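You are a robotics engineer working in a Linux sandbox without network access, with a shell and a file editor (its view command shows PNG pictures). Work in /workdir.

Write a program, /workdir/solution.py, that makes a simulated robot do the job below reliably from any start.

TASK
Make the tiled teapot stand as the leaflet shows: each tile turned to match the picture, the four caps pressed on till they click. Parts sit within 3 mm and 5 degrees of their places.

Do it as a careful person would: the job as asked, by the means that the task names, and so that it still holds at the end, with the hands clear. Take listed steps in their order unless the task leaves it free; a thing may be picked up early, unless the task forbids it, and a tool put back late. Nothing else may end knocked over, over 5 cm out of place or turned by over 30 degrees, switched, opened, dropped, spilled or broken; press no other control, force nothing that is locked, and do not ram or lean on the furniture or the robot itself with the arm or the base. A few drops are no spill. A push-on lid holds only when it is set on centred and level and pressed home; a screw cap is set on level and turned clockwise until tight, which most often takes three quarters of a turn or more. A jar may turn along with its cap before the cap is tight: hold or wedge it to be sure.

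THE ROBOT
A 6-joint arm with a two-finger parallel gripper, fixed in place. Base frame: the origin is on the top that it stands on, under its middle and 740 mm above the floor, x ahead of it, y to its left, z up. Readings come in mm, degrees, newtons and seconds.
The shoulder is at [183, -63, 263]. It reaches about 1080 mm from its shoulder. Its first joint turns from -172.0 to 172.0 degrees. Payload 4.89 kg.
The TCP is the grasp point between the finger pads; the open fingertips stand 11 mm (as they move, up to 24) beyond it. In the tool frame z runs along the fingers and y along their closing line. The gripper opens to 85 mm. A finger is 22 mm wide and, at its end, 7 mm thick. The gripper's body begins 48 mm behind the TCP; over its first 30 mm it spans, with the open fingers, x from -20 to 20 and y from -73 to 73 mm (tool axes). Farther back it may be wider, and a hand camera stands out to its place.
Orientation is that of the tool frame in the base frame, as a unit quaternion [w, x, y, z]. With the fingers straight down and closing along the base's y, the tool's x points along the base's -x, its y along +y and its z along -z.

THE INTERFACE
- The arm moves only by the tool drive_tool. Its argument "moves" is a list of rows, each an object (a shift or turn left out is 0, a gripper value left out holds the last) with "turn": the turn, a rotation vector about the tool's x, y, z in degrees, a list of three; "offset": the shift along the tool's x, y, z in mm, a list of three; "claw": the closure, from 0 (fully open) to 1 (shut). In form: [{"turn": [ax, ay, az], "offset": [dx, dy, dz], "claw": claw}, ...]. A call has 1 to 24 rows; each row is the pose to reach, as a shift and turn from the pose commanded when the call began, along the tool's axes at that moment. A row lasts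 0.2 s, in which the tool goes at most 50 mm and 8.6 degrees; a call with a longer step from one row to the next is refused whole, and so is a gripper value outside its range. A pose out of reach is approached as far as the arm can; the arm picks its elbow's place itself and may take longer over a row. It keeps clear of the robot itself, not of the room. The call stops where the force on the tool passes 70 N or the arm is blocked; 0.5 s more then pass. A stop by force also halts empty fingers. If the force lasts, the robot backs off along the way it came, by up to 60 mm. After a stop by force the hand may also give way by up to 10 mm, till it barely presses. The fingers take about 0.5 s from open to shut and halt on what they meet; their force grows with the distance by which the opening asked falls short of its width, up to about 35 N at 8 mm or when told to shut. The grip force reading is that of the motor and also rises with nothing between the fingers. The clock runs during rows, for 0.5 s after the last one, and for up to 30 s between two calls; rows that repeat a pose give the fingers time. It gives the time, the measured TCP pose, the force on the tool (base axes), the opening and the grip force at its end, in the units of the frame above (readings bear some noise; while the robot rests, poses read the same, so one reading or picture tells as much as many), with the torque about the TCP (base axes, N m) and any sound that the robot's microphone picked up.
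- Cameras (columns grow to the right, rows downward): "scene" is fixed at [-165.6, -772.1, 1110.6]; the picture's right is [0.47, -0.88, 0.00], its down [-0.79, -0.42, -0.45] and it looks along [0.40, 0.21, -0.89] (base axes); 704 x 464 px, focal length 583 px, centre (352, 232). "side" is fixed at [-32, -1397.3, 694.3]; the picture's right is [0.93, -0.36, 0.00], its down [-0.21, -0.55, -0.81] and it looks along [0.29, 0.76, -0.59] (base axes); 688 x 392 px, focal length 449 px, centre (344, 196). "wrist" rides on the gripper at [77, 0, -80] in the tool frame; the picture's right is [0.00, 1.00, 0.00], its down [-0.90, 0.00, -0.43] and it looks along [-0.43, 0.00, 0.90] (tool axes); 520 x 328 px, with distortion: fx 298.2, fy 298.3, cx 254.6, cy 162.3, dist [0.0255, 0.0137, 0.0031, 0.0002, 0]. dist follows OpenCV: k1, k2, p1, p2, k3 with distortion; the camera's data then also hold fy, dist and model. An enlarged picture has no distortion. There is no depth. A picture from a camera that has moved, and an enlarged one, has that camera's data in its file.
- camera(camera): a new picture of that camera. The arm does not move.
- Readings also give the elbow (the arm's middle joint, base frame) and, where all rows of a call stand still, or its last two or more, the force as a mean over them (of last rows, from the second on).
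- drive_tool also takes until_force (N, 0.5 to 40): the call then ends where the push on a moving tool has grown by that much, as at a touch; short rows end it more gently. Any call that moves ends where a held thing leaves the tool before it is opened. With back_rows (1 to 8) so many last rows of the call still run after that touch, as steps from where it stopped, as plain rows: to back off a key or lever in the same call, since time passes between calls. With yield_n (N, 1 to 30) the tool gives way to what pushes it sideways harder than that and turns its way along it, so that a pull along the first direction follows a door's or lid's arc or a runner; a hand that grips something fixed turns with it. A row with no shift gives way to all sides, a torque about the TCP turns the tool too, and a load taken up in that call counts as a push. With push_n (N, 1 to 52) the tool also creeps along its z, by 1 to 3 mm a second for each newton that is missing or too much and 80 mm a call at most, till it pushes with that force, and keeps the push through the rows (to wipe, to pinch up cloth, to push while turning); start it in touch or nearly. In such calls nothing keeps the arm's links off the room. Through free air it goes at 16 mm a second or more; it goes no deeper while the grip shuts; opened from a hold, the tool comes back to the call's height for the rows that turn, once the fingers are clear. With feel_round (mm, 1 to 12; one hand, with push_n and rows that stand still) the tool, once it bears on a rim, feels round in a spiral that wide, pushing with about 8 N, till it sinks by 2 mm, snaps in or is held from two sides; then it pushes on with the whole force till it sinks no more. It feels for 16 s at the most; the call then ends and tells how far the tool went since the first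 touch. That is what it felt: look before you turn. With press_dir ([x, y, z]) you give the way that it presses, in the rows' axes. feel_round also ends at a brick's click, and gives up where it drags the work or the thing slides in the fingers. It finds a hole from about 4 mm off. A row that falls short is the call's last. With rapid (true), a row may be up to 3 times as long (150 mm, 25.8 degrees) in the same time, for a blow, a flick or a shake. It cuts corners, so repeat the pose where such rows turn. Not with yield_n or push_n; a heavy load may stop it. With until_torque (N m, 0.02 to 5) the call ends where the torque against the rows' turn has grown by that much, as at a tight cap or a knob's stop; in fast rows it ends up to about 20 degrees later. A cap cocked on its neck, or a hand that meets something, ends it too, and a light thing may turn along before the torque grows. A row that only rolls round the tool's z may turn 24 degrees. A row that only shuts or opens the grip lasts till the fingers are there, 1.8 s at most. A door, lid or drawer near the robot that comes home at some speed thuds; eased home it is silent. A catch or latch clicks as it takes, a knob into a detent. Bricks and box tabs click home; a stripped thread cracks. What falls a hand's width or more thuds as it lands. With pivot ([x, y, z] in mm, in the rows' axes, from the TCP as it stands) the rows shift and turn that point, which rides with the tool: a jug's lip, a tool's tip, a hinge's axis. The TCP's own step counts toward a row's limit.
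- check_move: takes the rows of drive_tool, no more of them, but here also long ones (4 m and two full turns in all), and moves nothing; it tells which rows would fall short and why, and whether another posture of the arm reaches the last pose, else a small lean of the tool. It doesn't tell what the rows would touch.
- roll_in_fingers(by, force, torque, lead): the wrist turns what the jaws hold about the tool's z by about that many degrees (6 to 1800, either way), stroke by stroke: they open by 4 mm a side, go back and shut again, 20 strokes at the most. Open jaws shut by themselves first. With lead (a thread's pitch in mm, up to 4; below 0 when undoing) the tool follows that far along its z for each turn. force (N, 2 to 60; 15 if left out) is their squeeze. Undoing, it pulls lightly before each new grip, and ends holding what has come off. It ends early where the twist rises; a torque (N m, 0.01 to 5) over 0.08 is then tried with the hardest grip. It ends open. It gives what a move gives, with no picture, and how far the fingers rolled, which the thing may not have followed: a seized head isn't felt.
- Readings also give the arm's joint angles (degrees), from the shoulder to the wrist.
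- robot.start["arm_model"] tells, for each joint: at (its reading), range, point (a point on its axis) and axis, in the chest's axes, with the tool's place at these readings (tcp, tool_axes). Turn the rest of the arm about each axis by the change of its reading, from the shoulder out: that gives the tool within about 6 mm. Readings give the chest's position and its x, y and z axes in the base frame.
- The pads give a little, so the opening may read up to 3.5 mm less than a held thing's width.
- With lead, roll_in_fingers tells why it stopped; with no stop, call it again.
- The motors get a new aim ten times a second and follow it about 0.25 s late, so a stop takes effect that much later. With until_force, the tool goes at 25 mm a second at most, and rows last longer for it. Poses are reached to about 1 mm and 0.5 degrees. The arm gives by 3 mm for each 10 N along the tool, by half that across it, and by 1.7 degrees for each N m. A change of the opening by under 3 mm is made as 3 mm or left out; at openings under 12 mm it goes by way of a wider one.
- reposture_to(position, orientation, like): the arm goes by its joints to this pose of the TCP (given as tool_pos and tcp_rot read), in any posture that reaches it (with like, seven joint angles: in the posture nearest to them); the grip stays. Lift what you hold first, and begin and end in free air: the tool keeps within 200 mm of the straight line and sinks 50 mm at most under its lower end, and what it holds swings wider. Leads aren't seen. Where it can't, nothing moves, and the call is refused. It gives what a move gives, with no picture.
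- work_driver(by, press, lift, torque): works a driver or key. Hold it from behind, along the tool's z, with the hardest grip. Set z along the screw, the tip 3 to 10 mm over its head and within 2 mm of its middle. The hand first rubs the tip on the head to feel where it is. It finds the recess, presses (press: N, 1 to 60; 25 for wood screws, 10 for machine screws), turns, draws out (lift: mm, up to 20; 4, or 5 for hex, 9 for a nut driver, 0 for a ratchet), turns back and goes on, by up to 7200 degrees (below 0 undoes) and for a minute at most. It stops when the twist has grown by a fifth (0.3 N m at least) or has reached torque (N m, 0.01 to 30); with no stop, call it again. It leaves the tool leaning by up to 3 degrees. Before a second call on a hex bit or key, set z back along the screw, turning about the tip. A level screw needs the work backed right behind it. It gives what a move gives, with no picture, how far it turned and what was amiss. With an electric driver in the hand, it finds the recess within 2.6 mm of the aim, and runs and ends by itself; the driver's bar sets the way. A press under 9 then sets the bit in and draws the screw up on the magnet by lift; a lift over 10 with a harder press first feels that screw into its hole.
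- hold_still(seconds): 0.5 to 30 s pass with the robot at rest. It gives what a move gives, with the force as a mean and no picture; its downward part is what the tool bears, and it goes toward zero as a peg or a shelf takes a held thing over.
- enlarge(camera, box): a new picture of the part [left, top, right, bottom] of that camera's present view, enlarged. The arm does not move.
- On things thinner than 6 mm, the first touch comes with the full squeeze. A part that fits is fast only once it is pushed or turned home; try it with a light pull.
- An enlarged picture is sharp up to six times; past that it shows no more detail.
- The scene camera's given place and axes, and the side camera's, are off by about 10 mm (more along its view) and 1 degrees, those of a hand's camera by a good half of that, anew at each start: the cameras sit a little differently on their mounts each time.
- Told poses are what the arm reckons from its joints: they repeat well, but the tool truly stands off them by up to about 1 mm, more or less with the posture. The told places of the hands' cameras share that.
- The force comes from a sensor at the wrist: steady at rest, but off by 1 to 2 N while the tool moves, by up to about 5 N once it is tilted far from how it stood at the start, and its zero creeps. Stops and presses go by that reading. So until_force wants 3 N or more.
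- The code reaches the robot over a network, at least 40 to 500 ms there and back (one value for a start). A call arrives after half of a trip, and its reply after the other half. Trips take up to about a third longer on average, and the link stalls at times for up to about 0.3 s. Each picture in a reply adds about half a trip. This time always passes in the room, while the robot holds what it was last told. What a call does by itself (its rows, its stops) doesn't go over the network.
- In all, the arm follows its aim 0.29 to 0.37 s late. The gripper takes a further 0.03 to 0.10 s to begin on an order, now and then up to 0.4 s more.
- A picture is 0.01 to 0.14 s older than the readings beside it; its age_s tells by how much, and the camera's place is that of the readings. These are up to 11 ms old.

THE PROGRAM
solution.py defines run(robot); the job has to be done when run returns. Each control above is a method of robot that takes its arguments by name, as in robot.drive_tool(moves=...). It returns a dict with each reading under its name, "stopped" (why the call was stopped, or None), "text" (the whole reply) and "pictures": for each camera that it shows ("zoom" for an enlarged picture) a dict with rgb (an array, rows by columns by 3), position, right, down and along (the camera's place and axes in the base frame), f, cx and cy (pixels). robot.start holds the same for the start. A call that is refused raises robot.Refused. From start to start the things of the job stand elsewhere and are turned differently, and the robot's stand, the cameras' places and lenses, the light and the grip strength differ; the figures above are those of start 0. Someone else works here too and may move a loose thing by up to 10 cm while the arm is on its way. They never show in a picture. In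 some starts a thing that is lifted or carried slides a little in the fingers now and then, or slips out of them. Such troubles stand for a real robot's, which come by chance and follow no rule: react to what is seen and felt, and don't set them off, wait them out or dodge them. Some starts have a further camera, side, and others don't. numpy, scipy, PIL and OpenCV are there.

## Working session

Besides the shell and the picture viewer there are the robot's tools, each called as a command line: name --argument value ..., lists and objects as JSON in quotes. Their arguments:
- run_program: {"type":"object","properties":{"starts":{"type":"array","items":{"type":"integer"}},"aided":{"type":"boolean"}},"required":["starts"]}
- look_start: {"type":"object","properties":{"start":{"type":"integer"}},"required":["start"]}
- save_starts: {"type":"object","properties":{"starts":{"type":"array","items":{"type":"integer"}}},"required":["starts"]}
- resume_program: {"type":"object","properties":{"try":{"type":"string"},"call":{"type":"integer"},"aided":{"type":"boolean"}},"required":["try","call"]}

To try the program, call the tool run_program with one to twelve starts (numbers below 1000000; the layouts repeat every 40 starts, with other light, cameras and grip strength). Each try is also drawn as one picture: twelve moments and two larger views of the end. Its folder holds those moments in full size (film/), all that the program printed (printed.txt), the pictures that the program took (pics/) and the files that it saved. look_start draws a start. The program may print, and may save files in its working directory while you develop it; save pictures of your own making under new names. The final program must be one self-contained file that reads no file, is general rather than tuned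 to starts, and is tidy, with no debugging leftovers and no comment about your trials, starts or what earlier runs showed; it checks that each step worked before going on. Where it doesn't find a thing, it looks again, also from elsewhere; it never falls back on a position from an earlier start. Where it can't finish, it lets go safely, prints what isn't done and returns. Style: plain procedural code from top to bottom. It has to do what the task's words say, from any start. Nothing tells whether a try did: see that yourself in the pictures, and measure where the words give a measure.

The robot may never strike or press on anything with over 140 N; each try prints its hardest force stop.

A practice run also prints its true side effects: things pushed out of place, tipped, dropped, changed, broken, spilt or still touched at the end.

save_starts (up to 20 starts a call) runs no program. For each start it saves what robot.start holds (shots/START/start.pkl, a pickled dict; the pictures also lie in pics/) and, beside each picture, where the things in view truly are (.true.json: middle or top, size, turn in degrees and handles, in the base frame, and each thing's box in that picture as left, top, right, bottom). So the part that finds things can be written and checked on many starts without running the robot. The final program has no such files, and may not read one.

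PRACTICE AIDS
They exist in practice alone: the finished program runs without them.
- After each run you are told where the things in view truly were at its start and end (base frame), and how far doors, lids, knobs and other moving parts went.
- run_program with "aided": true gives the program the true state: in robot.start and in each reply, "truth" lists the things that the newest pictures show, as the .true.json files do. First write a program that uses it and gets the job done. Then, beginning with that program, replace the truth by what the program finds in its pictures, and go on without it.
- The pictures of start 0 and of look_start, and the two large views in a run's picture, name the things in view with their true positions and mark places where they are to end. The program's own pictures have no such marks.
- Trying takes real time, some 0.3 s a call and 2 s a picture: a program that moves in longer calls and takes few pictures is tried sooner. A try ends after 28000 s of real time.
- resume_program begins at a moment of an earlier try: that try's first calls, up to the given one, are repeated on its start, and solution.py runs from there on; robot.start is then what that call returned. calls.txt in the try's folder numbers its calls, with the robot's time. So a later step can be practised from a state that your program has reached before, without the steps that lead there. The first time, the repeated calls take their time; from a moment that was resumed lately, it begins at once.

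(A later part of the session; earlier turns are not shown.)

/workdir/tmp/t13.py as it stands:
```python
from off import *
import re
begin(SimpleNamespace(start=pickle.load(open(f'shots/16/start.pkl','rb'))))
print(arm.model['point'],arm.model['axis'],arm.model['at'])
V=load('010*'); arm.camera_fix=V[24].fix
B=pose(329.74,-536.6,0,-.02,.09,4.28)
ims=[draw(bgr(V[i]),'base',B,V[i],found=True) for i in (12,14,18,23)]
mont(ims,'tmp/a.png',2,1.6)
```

```bash
cd /workdir && cat src/4_spot.py src/5_look.py
```

```text
# ---------------------------------------------------------------- spotting things

CELL = 2.0                 # the size of a pixel in a plan view


def plan_view(views, middle, radius, z):
    """The views laid onto the level plane at height z, as if seen from straight above."""
    steps = np.arange(-radius, radius + 1, CELL)
    places = np.dstack(np.meshgrid(middle[0] + steps, middle[1] + steps, z))
    rgb, weight = 0, 0
    for view in views:
        pixels = project(view, places)[0]
        steepness = unit(camera_of(view)[:3, 3] - places)[..., 2]
        share = sample(view.clear, pixels) * (steepness > 0.62) * steepness ** 12
        shrink = CELL * view.focal / (camera_of(view)[2, 3] - z)
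        rgb = rgb + share[..., None] * sample(cv2.GaussianBlur(view.rgb, (0, 0), 0.35 * shrink), pixels)
        weight = weight + share
    rgb = (rgb / (weight[..., None] + 1e-9)).astype(np.float32)
    shades = np.where(weight[..., None] > 0, np.log(rgb + 10), np.nan).astype(np.float32)
    return SimpleNamespace(places=places, rgb=rgb, shades=shades, known=weight > 0)


def outline_probes(kind):
    """Pairs of points just inside and outside a thing's outline."""
    if kind == "leaflet":
        return [((6, y), (-8, y)) for y in np.linspace(-200, 200, 21)]
    if kind == "cap":
        return [(3 * ray, 16 * ray) for ray in disc(0, 0, 1)[::6]]
    if kind == "base":
        side = [((90, y), (106, y)) for y in np.linspace(-80, 80, 6)]
        return np.r_[side, np.flip(side, 2), np.negative(side), -np.flip(side, 2)]
    side = [((x, 3), (x, 17)) for x in np.linspace(-80, 80, 9)] + [((84, y), (99, y)) for y in (-3, 3)]
    return np.r_[side, np.negative(side)]


def outline_scores(kind, plan):
    """For each heading, how well a thing's outline fits at each place of a plan view."""
    probes = outline_probes(kind)
    layer = cv2.GaussianBlur(plan.shades @ np.float32(bodies(kind)[0][1]), (3, 3), 1) / 2
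    size, rim = len(layer), 110
    layer = np.pad(layer, rim, constant_values=np.nan)
    for yaw in range(0, {"leaflet": 360, "base": 90, "rail": 180, "cap": 1}[kind], 3):
        cells = np.round(probes @ pose(rz=yaw)[:2, :2].T / CELL).astype(int) + rim
        score = np.zeros((size, size), np.float32)
        for (x0, y0), (x1, y1) in cells:
            step = layer[y0:y0 + size, x0:x0 + size] - layer[y1:y1 + size, x1:x1 + size]
            score += cv2.patchNaNs(step, 0).clip(-1, 1)
        if kind == "leaflet":       # it faces the base
            behind, beside = np.moveaxis((plan.places - room.middle)[..., :2] @ pose(rz=yaw)[:2, :2], 2, 0)
            score *= (behind > 90) & (np.abs(beside) < 260)
        yield yaw, score / len(cells)


def pattern_scores(kind, plan):
    """For each heading, how well a tile's pattern matches at each place of a plan view."""
    cells = CELL * np.dstack(np.meshgrid(np.arange(-12, 13), np.arange(-12, 13)))
    inside = (length(cells) < 24.5).astype(np.float32)
    emphasis = np.eye(3, dtype=np.float32) - 0.17
    picture = plan.rgb @ emphasis
    spread = cv2.filter2D(picture ** 2, -1, inside) - cv2.filter2D(picture, -1, inside) ** 2 / inside.sum()
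    spread = np.sqrt(spread.sum(2) + 12 ** 2 * inside.sum())
    whole = cv2.filter2D(plan.known.astype(np.float32), -1, inside) > 0.95 * inside.sum()
    face = cv2.GaussianBlur(tile_face(kind), (0, 0), 13) @ emphasis
    for yaw in range(0, 90 if kind == "flower tile" else 360, 9):
        pattern = sample(face, cells @ pose(rz=yaw)[:2, :2] * 10 + 319.5)
        pattern = (pattern - pattern[inside > 0].mean(0)) * inside[..., None]
        match = cv2.matchTemplate(picture, pattern / np.linalg.norm(pattern), cv2.TM_CCORR)
        yield yaw, np.pad(match, 12) * whole / spread
    # A tile that mirrors a lamp shows as a white patch, and may be of any kind.
    white = np.float32(plan.rgb.min(2) > 0.85 * plan.rgb.max(2).clip(220))
    yield 0, np.minimum(1.3 * (cv2.filter2D(white, -1, inside) / inside.sum() - cv2.blur(white, (49, 49))), 0.8)


def covers(kind, T, places, margin):
    """Whether places lie within a margin of a thing at T, seen from above."""
    return (np.abs(apply(inv(pose(*T[:3, 3], rz=heading(T))), places)) < half_size(kind) + margin)[..., :2].all(-1)


def spot(kind, plan, least=0.55):
    """Rough poses of the things of a kind in a plan view, as (score, pose), the best first."""
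    best, yaws = np.zeros((2, *plan.known.shape), np.float32)
    for yaw, score in (pattern_scores if kind in TILES else outline_scores)(kind, plan):
        score = cv2.GaussianBlur(score, (0, 0), 0.5 if kind in TILES else 1.2)
        yaws[score > best] = yaw
        best = np.maximum(best, score)
    found = []
    while best.max() > least and len(found) < 12:
        cell = np.unravel_index(best.argmax(), best.shape)
        T = pose(*plan.places[cell], rz=yaws[cell])
        found.append((best[cell], T))
        best[covers(kind, T, plan.places, 8)] = 0
    return found


# ---------------------------------------------------------------- looking round

LEVEL = (20, 20, 0, 0, 0, 5)     # the slack of a thing that stands flat on the table
SIDEWAYS = (1, 1, 1, 0, 0, 0)    # the slack for the small errors of a single view
LYING_AT = {"rail": 14, "cap": 9, **dict.fromkeys(TILES, 20)}     # usual height of what is spotted


def yaws_near(yaw, step=30):
    return sorted(yaw + np.arange(-180, 180, step), key=lambda other: abs(other - yaw))


def present_yaw():
    return yaw_and_lean(arm.aim)[0]


def look_at(point, distance, yaws, sideways=0.0):
    """Brings the hand camera this far from a point, at the first yaw that the arm can get to."""
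    in_view = apply(arm.camera_mount @ arm.camera_fix, (sideways, -0.06 * distance, distance))
    axis = np.cross(UP, unit(to_easy_reach(point)))
    for lean, yaw in sorted(product((0, 10, 20, 30), enumerate(yaws)), key=lambda way: way[0] + 2.5 * way[1][0]):
        T = downward(point, yaw[1], lean * axis) @ pose(*-in_view)
        if room.leaflet is None:
            T = at_height(T, max(T[2, 3], SURVEY_Z))
        if hand_room(T, OPEN) > 10 and travel(T, None if arm.held else OPEN):
            return True
    return False


def survey():
    """Pictures of the whole work area from above; from other places at each call."""
    room.surveys += 1
    arm.side = 1
    DEV.tag = "survey"  # DEV
    first = bearing(arm.aim[:3, 3] - room.middle) + 17 * room.surveys
    views = []
    for radius, turns in ((400, range(0, 360, 36)), (130, range(315, 0, -90))):
        for turn in turns:
            point = apply(pose(*room.middle, rz=first + turn), (radius, 0, 0))
            point += max(0, 270 - reach_of(point)) * unit(to_easy_reach(point))
            if look_at(point, 430, yaws_near(first + turn + 180, 45)):
                views.append(take_view())
    if not views:
        raise Trouble("the hand camera cannot be brought over the table")
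    return views


def find_base_and_leaflet(views):
    """Finds the base, and the leaflet on its stand, which the arm has to keep clear of.

    The base's x axis is made to point away from one who reads the leaflet.
    """
    def best_fit(kind, z, radius):
        fits = [(score, *measure(kind, at_height(T, z), views, 30, LEVEL, fine=10))
                for score, T in spot(kind, plan_view(views, room.middle, radius, 7), 0.5)[:4]]
        score, T, quality = max(fits, key=lambda fit: fit[0] + fit[2], default=(0, None, 0))
        log(kind, [(round(float(s), 2), round(float(q), 2)) for s, _, q in fits], numbers(T) if quality else None)  # DEV
        if score + quality < 0.85:
            raise Trouble(f"the {kind} is not to be seen")
        return T

    base = best_fit("base", 0, 450)
    room.middle = base[:3, 3]
    if room.leaflet is None:
        room.leaflet = best_fit("leaflet", 6, 500)
    away = heading(room.leaflet if room.base is None else room.base)
    room.base = pose(*room.middle, rz=away + wrap(heading(base) - away, 90))


def without_fitted(view, kinds=PARTS):
    """The view with the parts of these kinds that are in the stand left out."""
    view = SimpleNamespace(**{**vars(view), "clear": view.clear.copy()})
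    for place in room.places:
        if place.seen is not None and place.kind in kinds:
            hide(view, shell(place.kind, room.base @ place.seen))
    return view


def base_views(yaw, distance, aim=(0, 0), sideways=0.0):
    """A picture of the base without what is on it, or none. aim is taken from the camera's side."""
    DEV.tag = "base"  # DEV
    point = apply(pose(*room.base[:3, 3], rz=yaw), (*aim, BASE_TOP))
    if not look_at(point, distance, yaws_near(yaw), sideways):
        return []
    return [without_fitted(take_view(shell("base", room.base), 15))]


def corner_views(yaw):
    """A picture of a corner of the base, from low enough for a held part to fall harmlessly."""
    return base_views(yaw, 175, (50, 70))


def measure_base(reach):
    """Measures the base from all four sides."""
    views = [view for yaw in square_yaw() + np.arange(0, 360, 90) for view in corner_views(yaw)]
    T, quality = measure("base", room.base, views, reach, LEVEL)
    if quality < 0.5:
        room.known = False
        raise Trouble("the base is no longer where it was seen")
    room.base = T


def calibrate():
    """Finds how the camera sits on the hand, from pictures of the base from all sides."""
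    far, near, old_fix = [], [], arm.camera_fix
    for yaw in square_yaw() + np.arange(0, 360, 90):
        far += base_views(yaw, 320, sideways=-80) + base_views(yaw, 320, sideways=80)
        near += corner_views(yaw)
    for views, reach, camera_slack in ((far + near, 25, (7, 7, 7, 1, 1, 1)), (near, 1.5, (1, 1, 0, 0, 0, 0))):
        room.base, quality = measure("base", room.base, views, reach, LEVEL, camera_slack)
        log("calibrated", numbers(room.base), quality, numbers(arm.camera_fix), len(views))  # DEV
        if quality < 0.55:
            arm.camera_fix = old_fix
            raise Trouble("the pictures of the base do not agree")


def square_yaw():
    """The yaw nearest to the present one that is square to the base."""
    return present_yaw() + wrap(heading(room.base) - present_yaw(), 90)


def is_fitted(kind, T):
    """Whether a part at about T is one that is already in its place."""
    return any(apart(T, room.base @ place.seen) < 11 and T[2, 3] < place.seen[2, 3] + 6
               and abs(wrap(heading(T) - heading(room.base @ place.seen), place.symmetry)) < 20
               for place in room.places if place.kind == kind and place.seen is not None)


def spot_loose(kind, view, middle, radius):
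    """Like spot, for the parts in a view that are not yet fitted."""
    view = without_fitted(view, [] if kind in TILES else [kind])
    hide(view, shell("leaflet", room.leaflet))
    doubt = {"rail": 0, "cap": 0.3}.get(kind, 0.1)     # much on the stand looks like a cap or a tile
    return [(score - doubt * covers("base", room.base, T[:3, 3], 12), T)
            for score, T in spot(kind, plan_view([view], middle, radius, LYING_AT[kind]), 0.6)
            if not is_fitted(kind, T)]


def add_hint(kind, T, score):
    """Notes where a part of a kind may lie. A score of 2 is for one that has been measured."""
    rivals = [hint for hint in room.hints if hint.kind == kind and apart(hint.pose, T) < 14]
    if all(hint.score <= score for hint in rivals):
        room.hints = [hint for hint in room.hints if all(hint is not rival for rival in rivals)]
        room.hints.append(SimpleNamespace(kind=kind, pose=T, score=score))


def gather_hints(views):
    """Notes what the survey's pictures show of loose parts and of free table."""
    room.hints = []
    wanted = {place.kind for place in room.places if place.seen is None}
    for view, kind in product(views, wanted):
        for score, T in spot_loose(kind, view, apply(camera_of(view), 400 * UP), 330):
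            add_hint(kind, T, score)
    room.plan = plan_view(views, room.middle, 560, 0)


def ways_to_lie(kind):
    """The ways in which a part may lie, as poses from the rough one, with the slack of each."""
    if kind in TILES:
        return [(pose(0, 0, 0, *lean, 0) @ pose(z=-TILE_THICK / 2), (6, 6, 6, 10, 10, 8))
                for lean in [(0, 0), *disc(0, 0, 17)[::12]]]
    if kind == "rail":
        return [(pose(rx=roll), (8, 6, 6, 0.3, 3, 3)) for roll in (0, 35, 90, 180, 270, 325)]
    rolls = [(0, 0), (0, 180), *product(range(0, 360, 45), (40, 90))]
    return [(pose(rz=yaw) @ pose(ry=roll), (5, 5, 5, *[12 if roll % 180 else 2] * 2, 0)) for yaw, roll in rolls]


def bore_facing(T, view):
    """How squarely the end of a cap at T that should have the bore faces the camera."""
    return -unit(apply(inv(T), camera_of(view)[:3, 3]))[2]


def shows_bore(T, view):
    """Whether a view shows the bore's sharp rim where a cap at T should have it."""
    T = measure("cap", T, [view], 2, SIDEWAYS)[0]
    circles = apply(T, [lifted(disc(0, 0, radius), -CAP_HALF) for radius in np.linspace(2.4, 6.4, 11)])
    shades = np.log(sample(cv2.GaussianBlur(view.rgb, (0, 0), 1), project(view, circles)[0]).mean(2) + 10)
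    rim, face = (np.median(steps.max(0)) for steps in np.split(np.abs(np.diff(shades, axis=0)), [6]))
    log("   bore", rim, face, bore_facing(T, view))  # DEV
    return rim > 2.5 * face + 0.02


def measure_cap(T, views):
    """Tells the ends of a cap apart, whose outline fits T. Returns its pose and the quality."""
    ways = [measure("cap", T @ pose(rx=turn), views, 3, (3, 3, 3, 3, 3, 0), fine=1.2)[0] for turn in (0, 180)]
    with_bore = [T for T in ways if any(shows_bore(T, view) for view in views if bore_facing(T, view) > 0.3)]
    T = min(with_bore or ways, key=lambda T: max(bore_facing(T, view) for view in views))
    quality = np.mean([measure("cap", T, [view], 2, SIDEWAYS)[1] for view in views])
    for ground in (0, BOARD_TOP):
        if abs(T[2, 2]) > 0.99 and abs(T[2, 3] - CAP_HALF - ground) < 3:
            T = pose(*T[:2, 3], ground + CAP_HALF, rx=180 * (T[2, 2] < 0))
    return T, quality


def measure_loose(kind, rough, views):
    """The pose of a loose part that best explains the views, and its quality."""
    def evidence(fit):
        return fit[1] * (sum(len(visible_edges(kind, fit[0], view)) for view in views) if kind == "rail" else 1)

    for home in (room.base @ place.pose for place in room.places if place.kind == kind == "rail"):
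        if covers(kind, home, rough[:3, 3], 6) and abs(home[:3, 0] @ rough[:3, 0]) > 0.99:      # it hangs on the pins
            views = [without_fitted(view, [kind]) for view in views]
            return measure(kind, pose(z=3) @ home, views, 4, (0, 0, 3, 0, 3, 0), fine=2)
    sight = (camera_of(views[0]) - rough)[:3, 3]
    rises = (8, 16, 24) if covers("base", room.base, rough[:3, 3], 0) else (0,)
    fits = [measure(kind, pose(*rise * sight / sight[2]) @ rough @ lie, views, 6, slack)
            for rise in rises for lie, slack in ways_to_lie(kind)]
    log("   lies", [(round(tilt(T)), round(float(q), 2), round(evidence((T, q)))) for T, q in sorted(fits, key=evidence)[::-1][:7]])  # DEV
    T, quality = max(fits, key=evidence)
    if kind == "cap":
        return measure_cap(T, views)
    frame = lying_frame(kind, T)        # what lies nearly level is taken to lie level
    return frame @ (inv(frame) @ T).round(), quality


def examine(kind, hint):
    """Looks closely where a part may lie. Returns its pose and the pictures, or None."""
    def promise(one):
        score, T = one
        return score - min(apart(T, hint.pose), 40) / 200 - 0.15 * sum(apart(T, other) < 15 for other in tried)

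    DEV.tag = "examine " + kind  # DEV
    yaw, tried = present_yaw(), []
    if kind == "rail":
        yaw += wrap(heading(hint.pose) + 90 - yaw, 180)
    for _ in range(3 if hint.score > 0.78 or reach_of(hint.pose[:3, 3]) < 250 else 1):
        if not look_at(hint.pose[:3, 3], 210, yaws_near(yaw), -40):
            return None
        yaw = present_yaw()
        found = spot_loose(kind, take_view(), hint.pose[:3, 3], 200)
        log("examine", kind, hint.pose[:3, 3], round(float(hint.score), 2), [(round(float(s), 2), round(apart(T, hint.pose))) for s, T in found][:5])  # DEV
        if found:
            rough = max(found, key=promise)[1]
            tried.append(rough)
            views = [take_view(shell(kind, rough), 22)]
            # From one side alone, a cap's outline leaves open which way it leans.
            for turn, sideways in ((120, -40), (240, -40)) if kind == "cap" else ((0, 50),):
                if look_at(rough[:3, 3], 210, yaws_near(yaw + turn), sideways):
                    views.append(take_view(shell(kind, rough), 22))
            T, quality = measure_loose(kind, rough, views)
            log("   ->", T[:3, 3], "yaw", heading(T), "tilt", tilt(T), "q", quality, dev_truth(kind, T)); dev_mark(kind, T); DEV.shots[-1]["rough"] = rough, len(views)  # DEV
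            if quality > 0.6 and not is_fitted(kind, T):
                for score, other in found:
                    if other is not rough and (score > 0.9 or apart(other, hint.pose) < 14):
                        add_hint(kind, other, score)
                return T, views
        yaw += 150 if kind == "rail" else 100
    return None


def upset(T, place):
    """By what angle a part at T has to be turned over for its place."""
    return abs(tilt(T) - tilt(place.pose))


def find_part(place):
    """Finds a loose part for a place; if possible one that litters the stand or lies the right way up."""
    def suits(T, angle=50):
        return upset(T, place) < angle or covers("base", room.base, T[:3, 3], 20)

    def promise(hint):
        return hint.score if hint.score < 2 or suits(hint.pose) else 0.78 - upset(hint.pose, place) / 1e4

    for search in range(3):
        if search:
            gather_hints(survey())
        for _ in range(14):
            hints = [hint for hint in room.hints if hint.kind == place.kind]
            if place.kind == "rail" and search < 2:
                hints = [hint for hint in hints if hint.score != 2 or suits(hint.pose, 130)]
            if not hints:
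                break
            hint = max(hints, key=promise)
            room.hints = [other for other in room.hints if other is not hint]
            found = examine(place.kind, hint)
            if found:
                add_hint(place.kind, found[0], 2)
                if suits(found[0]) or (hint.score == 2 and apart(found[0], hint.pose) < 14):
                    return found
    raise Trouble(f"no {place.kind} is to be found")


def greenness(plan):
    return cv2.GaussianBlur(plan.shades[..., 1] - plan.shades[..., 0], (5, 5), 1.5)


def table_greenness():
    """How green the survey's pictures show the table round the base."""
    places = room.plan.places
    rim = covers("base", room.base, places, 30) & ~covers("base", room.base, places, 10)
    return np.nanmedian(greenness(room.plan)[rim])


def free_spots():
    """Spots in easy reach where the survey showed bare table, the best first, with the taken places round each."""
    places = room.plan.places
    bare = (greenness(room.plan) > table_greenness() - 0.09) & ~covers("base", room.base, places, 20)
    bare[[0, -1]] = bare[:, [0, -1]] = False
    space = CELL * cv2.distanceTransform(np.uint8(bare), cv2.DIST_L2, 5)
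    headroom = obstacle_distance(places + 60 * UP)
    awkward = length(to_easy_reach(places)) + length(places - room.middle) / 3
    merit = np.minimum(space, 160) + 0.5 * np.minimum(headroom, 280) - 0.3 * awkward
    merit -= 20 * sum(length(places - used) < 80 for used in room.used_spots)
    merit[(space < 55) | (apply(inv(room.leaflet), places)[..., 0] > -60)] = -np.inf
    merit[(reach_of(places) < 320) | (reach_of(places) > (850 if arm.side > 0 else 570))] = -np.inf
    while merit.max() > -np.inf:
        middle = places[np.unravel_index(merit.argmax(), merit.shape)]
        merit[length(places - middle) < 60] = -np.inf
        if any(best_posture(downward(middle + TRAVEL_Z * UP, yaw))[0] > 25 for yaw in (0, 180)):
            yield middle, places[~bare & (length(places - middle) < 200)]


def taken_now(middle, radius):
    """Looks anew at the table round a spot. Returns the places there that are not bare."""
    DEV.tag = "free"  # DEV
    aims = apply(pose(*middle, rz=present_yaw()), [(0.4 * radius, 60, 0), (-0.4 * radius, -60, 0)])
    views = [take_view() for aim in aims if look_at(aim, 190, yaws_near(present_yaw()))]
    if not views:
        return middle[None]
    plan = plan_view(views, middle, radius, 0)
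    green = greenness(plan)
    log("free spot", middle, table_greenness(), np.nanmin(green), np.nanmedian(green))  # DEV
    return plan.places[green < max(np.nanmedian(green), table_greenness() - 0.05) - 0.12]
```

```bash
cd /workdir && cat t13.py; cat build.sh; cat off.py; wc -l src/*.py
```

```text
from off import *
import off
for run in sys.argv[1:]:
    V=load(run,14); n=int(re.search(r'\| *(\d+)\] base \[',open(f'runs/{run}/log.txt').read()).group(1)); V=V[:n]
    calls=restore(run); restore(run,calls[0]); L=room.leaflet; B=room.base; fix=arm.camera_fix; arm.camera_fix=np.eye(4)
    def leaf():
        out=[]
        for s,T in spot('leaflet',plan_view(V,room.middle,500,7),0.3)[:3]:
            T,q=measure('leaflet',at_height(T,6),V,30,LEVEL,fine=10); out.append('%s%.2f/%.2f'%('+' if shifted('leaflet',T,L)<25 else '-',s,q))
        return ' '.join(out)
    off.outline_probes=lambda k,o=outline_probes: [((12, y), (-12, y)) for y in np.linspace(-200, 200, 21)] if k=='leaflet' else o(k)
    a=leaf()
    T,q=measure('base',B@pose(4,4),V,25,LEVEL,(7,7,7,1,1,1),fine=4)
    print(run,a,'|| q %.2f'%q,numbers(fix).round(1),numbers(inv(fix)@arm.camera_fix).round(1),leaf(),flush=True)
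#!/bin/bash
# ./build.sh dev [extra] | final
cd /workdir
if [ "$1" = final ]; then cat src/[0-9]_*.py | grep -v '# DEV$' > solution.py; else cat src/[0-9]_*.py src/dev.py $2 > solution.py; fi
python -m py_compile solution.py && wc -l solution.py
"""offline helpers"""
import os,glob,pickle,sys,time
os.environ["OFFLINE"]="1"
for f in sorted(glob.glob('/workdir/src/[0-9]_*.py'))+['/workdir/src/dev.py']: exec(compile(open(f).read(),f,'exec'),globals())
from mont import mont
np.set_printoptions(precision=2,suppress=True,linewidth=200)
arm.clicks=0; arm.camera_fix=np.eye(4); room.leaflet=None
def load(run,n=None):
    S=pickle.load(open(sorted(glob.glob('/workdir/runs/'+run+'/shots.pkl'))[0],'rb')); V=[]
    for s in S[:n]:
        if 'rgb' not in s: s['rgb']=cv2.imdecode(s['jpg'],1)[:,:,::-1]
        arm.camera_fix=s['fix'] if s.get('fix') is not None else np.eye(4); arm.tool=s['T']; arm.width=s.get('width',s.get('grip',85))
        v=as_view(s); v.tag=s.get('tag'); v.truth=s.get('truth'); v.T=s['T']; v.fix=s.get('fix'); v.width=arm.width; v.extra=s.get('extra'); V.append(v)
    return V
def bgr(v,shade=True):
    im=v.rgb[:,:,::-1].astype(np.uint8).copy()
    if shade:
        c,_=cv2.findContours(v.clear,cv2.RETR_LIST,cv2.CHAIN_APPROX_SIMPLE); cv2.drawContours(im,c,-1,(255,255,0),1)
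    return im
def draw(im,kind,T,v,col=(255,0,255),found=False):
    e=visible_edges(kind,T,v)
    for p in project(v,apply(T,e[:,:3]))[0]:
        if 0<=p[0]<im.shape[1]-1 and 0<=p[1]<im.shape[0]-1: im[int(round(p[1])),int(round(p[0]))]=col
    if found:
        E=find_edges(e,T,v,0.6); m=edge_misses([E],T,np.zeros(12))
        for p,n,r in zip(E.pixels,E.outward,m): cv2.line(im,tuple(p.round().astype(int)),tuple((p-n*np.clip(r,-.6,.6)*40).round().astype(int)),(0,0,255) if abs(r)>.3 else (0,255,0),1)
    return im
def truepose(t):
    k=t['name']; k={'frame rail':'rail','corner cap':'cap','slate base':'base'}.get(k,k)
    y=t.get('yaw',0)-{'border tile':90,'corner tile':180}.get(k,0); c=list(t['centre'])
    if k=='base': c[2]=0
    return k,pose(*c,rz=y)@pose(rx=180 if t['tilt']>150 else 0)
def restore(run,call=None):
    S=pickle.load(open(f'/workdir/runs/{run}/states.pkl','rb')); a,r=pickle.loads(S[call or max(S)])
    vars(arm).update(a); vars(room).update(r); arm.hub=arm.model["point"][0][:2]; arm.side=a.get("side",1); room.bad_grips=[]; room.used_spots=[]; return sorted(S)
  443 src/1_motion.py
  133 src/2_shapes.py
  158 src/3_vision.py
   94 src/4_spot.py
  324 src/5_look.py
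  529 src/6_handle.py
  111 src/7_main.py
   33 src/collect.py
   51 src/dev.py
   16 src/x_exp.py
    1 src/x_res.py
 1893 total
```

```bash
cd /workdir && cat src/1_motion.py
```

```text
"""Assembles the tiled teapot stand in the leaflet's order.

Lengths are in mm and angles in degrees. A pose is a 4 x 4 matrix, in the robot's
base frame unless it is said to be in another one.
"""
import re
from functools import lru_cache
from itertools import product, takewhile
from types import SimpleNamespace

import cv2
import numpy as np
from scipy.ndimage import gaussian_filter1d
from scipy.spatial.transform import Rotation

OPEN = 85.0                # the gripper's widest opening
FINGER_HALF = 11.0         # half a finger's width
TRAVEL_Z = 90.0            # height of the TCP at which a held part clears the stand
SURVEY_Z = 330.0           # height of the TCP at which the hand clears the leaflet
POST = (-110.0, -135.0)    # where the mast on the robot's pedestal stands
COLUMN = 72.0              # the radius of the robot's foot
BASE_TOP, BOARD_TOP = 14.0, 9.0
PIN_AT, TILE_PITCH = 82.0, 48.0
LEAFLET_LEAN = 30.0
UP = np.array([0.0, 0.0, 1.0])

arm = SimpleNamespace()    # the robot, its last readings and its calibration
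room = SimpleNamespace()   # what has been seen on the table


class Trouble(Exception):
    """A step did not work out."""


# ---------------------------------------------------------------- geometry

def pose(x=0.0, y=0.0, z=0.0, rx=0.0, ry=0.0, rz=0.0):
    """The pose with this shift and this rotation vector."""
    T = np.eye(4)
    T[:3, :3] = cv2.Rodrigues(np.radians([float(rx), float(ry), float(rz)]))[0]
    T[:3, 3] = x, y, z
    return T


def numbers(T):
    """The shift and rotation vector of a pose."""
    return np.r_[T[:3, 3], Rotation.from_matrix(T[:3, :3]).as_rotvec(degrees=True)]


def inv(T):
    return np.linalg.inv(T)


def apply(T, points):
    return np.asarray(points, float) @ T[:3, :3].T + T[:3, 3]


def length(v):
    return np.linalg.norm(v, axis=-1)


def unit(v):
    return v / (length(v)[..., None] + 1e-12)


def wrap(angle, period=360.0):
    return (angle + period / 2) % period - period / 2


def bearing(v):
    return np.degrees(np.arctan2(v[1], v[0]))


def heading(T):
    """Where the x axis of a pose points, seen from above."""
    return bearing(T[:2, 0])


def tilt(T):
    """The angle between the z axis of a pose and straight up."""
    return np.degrees(np.arccos(np.clip(T[2, 2], -1, 1)))


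def apart(A, B):
    """The distance between two poses, seen from above."""
    return length(A[:2, 3] - B[:2, 3])


def downward(place, yaw, lean=(0, 0, 0)):
    """The tool pose with the fingers down and the camera towards yaw, then leant over."""
    return pose(*place, *lean) @ pose(rz=yaw) @ pose(rx=180)


def yaw_and_lean(T):
    """The yaw and lean with which downward gives a tool pose."""
    lean = unit(np.cross(T[:3, 2], UP)) * (180 - tilt(T))
    return heading(pose(0, 0, 0, *-lean) @ T), lean


def at_height(T, z):
    return pose(z=z - T[2, 3]) @ T


def box_corners(low, high):
    return np.array(list(product(*zip(low, high))), float)


def box_distance(points, low, high):
    """How far points lie outside a box; below zero inside it."""
    beyond = np.maximum(np.subtract(low, points), np.subtract(points, high))
    return length(np.maximum(beyond, 0)) + np.minimum(beyond.max(-1), 0)


# ---------------------------------------------------------------- the arm's shape

def tip_reach(width):
    """How far the fingertips stand beyond the TCP at this opening."""
    return np.sqrt(57.15 ** 2 - (width / 2 - 5.7) ** 2) - 32.95


def arm_frames(angles):
    """A point on each joint's axis, the axes and the tool pose at these joint angles."""
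    model = arm.model
    T, points, axes = pose(*arm.chest), [], []
    for point, axis, turn in zip(model["point"], model["axis"], angles - model["at"]):
        points.append(apply(T, point))
        axes.append(T[:3, :3] @ axis)
        step = pose(0, 0, 0, *(axis * turn))
        step[:3, 3] = point - step[:3, :3] @ point
        T = T @ step
    tool = pose(*model["tcp"])
    tool[:3, :3] = model["tool_axes"].T
    return np.array(points), np.array(axes), T @ tool


def solve_joints(T, angles):
    """Joint angles near the given ones that reach T, with the joints' places and axes; or None."""
    for _ in range(25):
        points, axes, tool = arm_frames(angles)
        turn = cv2.Rodrigues(T[:3, :3] @ tool[:3, :3].T)[0].ravel()
        miss = np.r_[T[:3, 3] - tool[:3, 3], 200 * turn]
        if length(miss) < 0.3:
            return angles, points, axes
        J = np.c_[np.cross(axes, tool[:3, 3] - points), 200 * axes].T
        step = np.degrees(J.T @ np.linalg.solve(J @ J.T + 4 * np.eye(6), miss))
        angles = angles + step * min(1, 20 / np.abs(step).max())
    return None


def obstacle_distance(points):
    """How far points are from the leaflet's stand and from the robot's pedestal."""
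    distance = box_distance(points, (-165, -190, 55), (165, 105, 100))
    if room.leaflet is None:
        return distance
    sheet = box_distance(apply(inv(room.leaflet @ pose(ry=LEAFLET_LEAN)), points), (0, -213, -10), (20, 213, 303))
    prop = box_distance(apply(inv(room.leaflet), points), (100, -213, -10), (195, 213, 150))
    return np.minimum(distance, np.minimum(sheet, prop))


def hand_balls(T, width):
    """The middles and radii of balls that cover the hand; the first six are the fingers."""
    side = width / 2
    balls = [(0, s * y, z, r) for y, z, r in
             ((side + 3, 12, 11), (side + 6, -10, 14), (side + 12, -35, 20), (44, -66, 22)) for s in (-1, 1)]
    balls = np.array(balls + [(0, 0, -90, 38), (0, 0, -125, 42), (0, 0, -180, 50),
                              (0, 0, -242, 60), (82, 0, -91, 30)], float)
    return apply(T, balls[:, :3]), balls[:, 3]


def hand_room(T, width):
    """The least gap between the hand, with its camera and what it holds, and the obstacles."""
    middles, radii = hand_balls(T, width)
    gap = (np.minimum(obstacle_distance(middles), reach_of(middles) - COLUMN) - radii).min()
    if arm.held:
        half = half_size(arm.held.kind)
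        edges = np.linspace(*np.split(box_corners(-half, half), 2), 9)
        gap = min(gap, obstacle_distance(apply(T @ arm.held.grip, edges)).min())
    return gap


def hand_height(T):
    """How far the hand's body and camera are above the stand or any part that may lie there."""
    middles, radii = hand_balls(T, 0)
    over_stand = length(middles[:, :2] - room.middle[:2]) < 135 + radii
    return (middles[:, 2] - radii - np.where(over_stand, 41, 23))[6:].min()


def reach_of(places):
    """How far places are from the arm's first joint, seen from above."""
    return length(places[..., :2] - arm.hub)


def to_easy_reach(places):
    """The level way from places to the ring round the robot where the arm works best."""
    out = (places - np.r_[arm.hub, 0]) * (1, 1, 0)
    return (500 + 70 * arm.side) * unit(out) - out


def arm_room(path, angles):
    """The least gap that the arm's links keep on a path from these joint angles.

    What a joint has left of its range, and what the elbow lacks of being folded or straight, counts as a gap too.
    """
    least, (low, high) = np.inf, arm.model["range"].T
    for T in path:
        solved = solve_joints(T, angles)
        if solved is None or least < -15:
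            return -np.inf
        angles, points, axes = solved
        shoulder, elbow, wrist1, wrist2 = points[2:6]
        thick = np.r_[np.linspace(shoulder, elbow + 131 * axes[1], 10), [elbow + 20 * axes[1], elbow + 75 * axes[1]]]
        thin = np.r_[np.linspace(elbow, wrist1, 16), np.linspace(wrist1 - 20 * axes[1], wrist2, 5)]
        least = min(least, obstacle_distance(thick).min() - 62, obstacle_distance(thin).min() - 44,
                    thin[:, 2].min() - 85, length(thin[:, :2] - POST).min() - 130,
                    length(apply(T, (0, 0, -230)) - shoulder) - 128, 7 * (158.7 - angles[3]), 4 * (angles[3] - 4),
                    5 * np.minimum(angles - low, high - angles)[low < high].min())
    return least


def wrist_side():
    """1 if the forearm ends on the robot's side of the tool, -1 if it ends beyond it."""
    return int(np.sign(arm.angles[5]))


def usual_angles(T, side):
    """Rough joint angles that reach T with the elbow up and the wrist on this side."""
    out = apply(T, (0, 0, -242))[:2] - arm.hub
    first = bearing(out) - np.degrees(np.arcsin(min(1, 134 / length(out))))
    raised = np.degrees(np.arcsin(np.clip((length(out) - 20 - 100 * side) / 817, 0.2, 0.95)))
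    half_turn = 90 + 90 * side
    return np.array([first, raised, 0, 180 - 2 * raised, half_turn - raised, 90 * side,
                     wrap(first - yaw_and_lean(T)[0] + half_turn)])


def best_posture(*path):
    """The gap that the links keep on a path, and the wrist's side for it.

    The wrist changes sides only with an empty hand, and all work at a place is done from one side.
    """
    at_stand = length(path[-1][:2, 3] - room.middle[:2]) < 130 and path[-1][2, 3] < 200
    for side in [wrist_side()] if arm.held else [arm.side] if at_stand else sorted({arm.side, 1}):
        gap = arm_room(path, usual_angles(path[0], side))
        if gap > 8:
            break
    return gap, side


def can_be_at(T, width):
    return hand_room(T, width) > 3 and best_posture(T)[0] > 12


def above(T, height, up=UP):
    """The tool pose this far above T; aslant where the arm's reach or an overhang asks for it."""
    out, along = unit(to_easy_reach(T[:3, 3])), unit(np.cross(T[:3, 1], UP))
    slants = [*np.outer((0, 0.15, 0.3), out), *np.outer((0.6, 1.2, 2, 3), along * np.sign(along @ out))]
    poses = [pose(*height * (up + slant)) @ T for slant in slants]
    need = min(8, hand_room(T, arm.width) - 1)
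    free = [P for P in poses if all(hand_room(between, arm.width) > need for between in line(T, P, 12))] or poses
    return next((P for P in free[:3] if best_posture(P)[0] > 14), free[0])


# ---------------------------------------------------------------- moving

def line(A, B, step=45.0, turn=8.0):
    """Poses from A (left out) to B, at most one row apart."""
    move = numbers(inv(A) @ B)
    count = int(max(1, np.ceil(length(move[:3]) / step), np.ceil(length(move[3:]) / turn)))
    return [A @ pose(*(move * (k + 1) / count)) for k in range(count)]


def sweep(A, B, spin, curved, detour, timing):
    """Poses from A to B, straight or curved round the robot, while the hand spins."""
    a, b = complex(*(A[:2, 3] - arm.hub)), complex(*(B[:2, 3] - arm.hub))
    (yaw, lean_a), (_, lean_b) = yaw_and_lean(A), yaw_and_lean(B)
    t = np.linspace(0, 1, 600)
    spot = a + (b - a) * t
    if curved:
        spot = np.interp(t, (0, 1), np.abs([a, b])) * np.exp(1j * np.interp(t, (0, 1), np.angle([a, b])))
    place = np.c_[arm.hub[0] + spot.real, arm.hub[1] + spot.imag, np.interp(t, (0, 1), (A[2, 3], B[2, 3]))]
    place += np.outer(np.interp(t, (0, 0.25, 0.75, 1), (0, 1, 1, 0)), detour)
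    turned = spin * np.interp(t, timing, (0, 1))
    effort = np.maximum(length(np.diff(place, axis=0)) / 38,
                        (np.abs(np.diff(turned)) + np.diff(t) * length(lean_b - lean_a)) / 7)
    effort = np.r_[0, np.cumsum(effort + 1e-6)]
    picks = np.searchsorted(effort, np.linspace(0, effort[-1], int(effort[-1]) + 2)[1:-1])
    return [downward(place[k], yaw + turned[k], lean_a + (lean_b - lean_a) * t[k]) for k in picks] + [B]


def rows_for(path):
    """The rows for a path, with turns that run on past half a circle."""
    rows, turn = [], np.zeros(3)
    for T in path:
        move = numbers(inv(arm.aim) @ T)
        turn = move[3:] - 360 * unit(move[3:]) * (length(move[3:] - turn) > 180)
        rows.append({"offset": move[:3].tolist(), "turn": turn.tolist()})
    return rows


def robot_objection(path):
    """What the robot has against a path, such as that it would meet itself; or nothing."""
    rows = list(takewhile(lambda row: length(row["turn"]) < 290, rows_for(path)))
    picks = np.unique(np.linspace(len(rows) - 1, 0, min(24, len(rows))).round().astype(int))
    text = arm.robot.check_move(moves=[rows[k] for k in picks])["text"]
    if "short by" in text: log("check:", path[-1][:3, 3], text[text.index("("):][:90])  # DEV
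    return text if "short by" in text else ""


def note(reply):
    """Keeps the readings of a reply."""
    w, x, y, z = reply["tcp_rot"]
    arm.tool = pose(*reply["tool_pos"], *Rotation.from_quat([x, y, z, w]).as_rotvec(degrees=True))
    arm.angles = np.array(reply["joint angles"], float)
    arm.width = reply["grip_width"]
    arm.force = np.array(reply["ft_force"], float)
    arm.reply = reply
    arm.clicks += len(re.findall("^heard:.*(snap|click)", reply["text"], re.MULTILINE))
    dev_note(reply)  # DEV


def drive(path, width=None, from_row=0, **options):
    """Runs the tool along a path, with this opening from a row on. Returns False if it was stopped or fell short."""
    for first in range(0, len(path), 24):
        piece = path[first:first + 24]
        rows = rows_for(piece)
        if width is not None:
            rows[from_row]["claw"] = float(np.clip(1 - width / OPEN, 0, 1))
        note(arm.robot.drive_tool(moves=rows, **options))
        if arm.reply["stopped"] or "out of reach" in arm.reply["text"]:
            arm.aim, arm.adrift = arm.tool, True
            return False
        arm.aim = piece[-1]
    return True


def reposture(T, like=None):
    """Takes the tool by the joints to a pose nearby, in free air. This also gives the robot its aim anew."""
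    log("anchor", numbers(inv(T) @ arm.tool))  # DEV
    x, y, z, w = Rotation.from_matrix(T[:3, :3]).as_quat().tolist()
    like = arm.angles if like is None else like
    try:
        note(arm.robot.reposture_to(position=T[:3, 3].tolist(), orientation=[w, x, y, z], like=like.tolist()))
        arm.aim, arm.adrift = T, False
    except arm.robot.Refused:
        log("REPOSTURE refused")  # DEV
        arm.aim = arm.tool
        move(T, T)


def routes(A, B):
    """Paths from A to B that keep the hand off the obstacles, the simplest first."""
    spin = wrap(yaw_and_lean(B)[0] - yaw_and_lean(A)[0])
    back = -room.leaflet[:3, 0] if room.leaflet is not None else np.zeros(3)
    easy = unit(to_easy_reach((A[:3, 3] + B[:3, 3]) / 2))
    need = min(12, hand_room(A, arm.width) - 1, hand_room(B, arm.width) - 1)
    detours = [(0, 0, 0), 50 * (back + UP), 90 * easy + 40 * UP, 130 * UP, 125 * (back + UP),
               130 * easy + 260 * UP, (140, 0, 30)]
    for detour, timing, curved, turn in product(detours, ((0, 1), (0.3, 0.7), (0, 0.4), (0.6, 1)), (True, False),
                                                (spin, spin - np.copysign(360, spin))):
        path = sweep(A, B, turn, curved, detour, timing)
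        if all(hand_room(T, arm.width) > need and hand_height(T) > 10 for T in path):
            yield path


def at_travel_height(T):
    return above(T, max(0, TRAVEL_Z - T[2, 3], 35 - hand_height(T)))


def take_route(T, width, onward, gap):
    """Takes the tool up, over and down to T, on a route that leaves the links about this gap, if there is one."""
    start, end = at_travel_height(arm.aim), at_travel_height(T)
    rise = line(arm.aim, start) if start[2, 3] > arm.aim[2, 3] + 1 else []
    need, asked = min(40, gap, arm_room([arm.aim, *rise], arm.angles)) - 6, 0
    for middle in routes(start, end):
        path = rise + middle + line(end, T, step=25)
        if arm_room([*path, *onward], arm.angles) <= need:
            continue
        objection = robot_objection([*path, *onward])
        if not objection:
            if not drive(path + [T], width) and arm.reply["stopped"]:
                raise Trouble("the arm stopped on its way: " + arm.reply["stopped"])
            arrived = arm.aim is T
            if arrived and (arm.adrift or length((arm.tool - T)[:3, 3]) > 1.8):
                reposture(T)
            return arrived
        asked += 1
        if "(row 1:" in objection and (rise or asked > 10):
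            place = arm.aim[:3, 3]
            reposture(downward(place + 40 * unit(to_easy_reach(place)) + 70 * UP, yaw_and_lean(arm.aim)[0]))
            raise Trouble("the arm was in its own way")
        if asked == (2 if "no clear posture" in objection else 14):
            break
    return False


def swing_wrist(side):
    """Swings the wrist over to a side, at a spot well in front of the leaflet."""
    spots = [apply(pose(*arm.hub, rz=turn), (400, 0, 150)) for turn in range(-110, 111, 10)]
    spots = [spot for spot in spots if apply(inv(room.leaflet), spot)[0] < -300]
    for spot in sorted(spots, key=lambda spot: length(spot - room.middle))[:4]:
        yaw = usual_angles(downward(spot, 0), side)[0] + 90
        T = downward(spot, yaw + 180 * (abs(wrap(yaw - yaw_and_lean(arm.aim)[0])) > 90))
        if take_route(T, None, (), 20):
            reposture(T, usual_angles(T, side))
            log("SWUNG", side, spot, arm.angles)  # DEV
            if wrist_side() == side:
                return
    raise Trouble("the wrist cannot be swung over")


def travel(T, width=None, onward=()):
    """Takes the tool to T through free air, if there is a way there and on through the onward poses."""
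    if hand_room(T, max(arm.width, width or 0)) < 3:
        return False
    end = at_travel_height(T)
    gap, side = best_posture(end, *line(end, T, step=25), *onward)
    if gap > 8 and side != wrist_side():
        swing_wrist(side)
    return gap > 8 and take_route(T, width, onward, gap)


def move(*poses, step=45.0, width=None):
    """Runs the tool straight from pose to pose, over short ways that should be free."""
    path = [T for A, B in zip((arm.aim, *poses), poses) for T in line(A, B, step)]
    if not drive(path, width):
        raise Trouble("the arm did not get there: " + (arm.reply["stopped"] or "out of reach"))


def feel_towards(T, force=5.0, step=2.0):
    """Moves slowly towards T till the tool touches something. Returns how far it fell short."""
    way, adrift = unit((T - arm.aim)[:3, 3]), arm.adrift
    if drive(line(arm.aim, T, step=step), until_force=force):
        return 0.0
    if "as was asked" not in (arm.reply["stopped"] or ""):
        raise Trouble("the arm did not get there: " + (arm.reply["stopped"] or "out of reach"))
    short = way @ (T - arm.tool)[:3, 3]
    arm.aim, arm.adrift = pose(*-short * way) @ T, adrift
    return short


def push_down(force, **options):
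    """Lets the tool push straight down with this force."""
    drive([arm.aim] * 6, push_n=force, press_dir=(-arm.aim[2, :3]).tolist(), **options)
    arm.aim, arm.adrift = arm.tool, True
```

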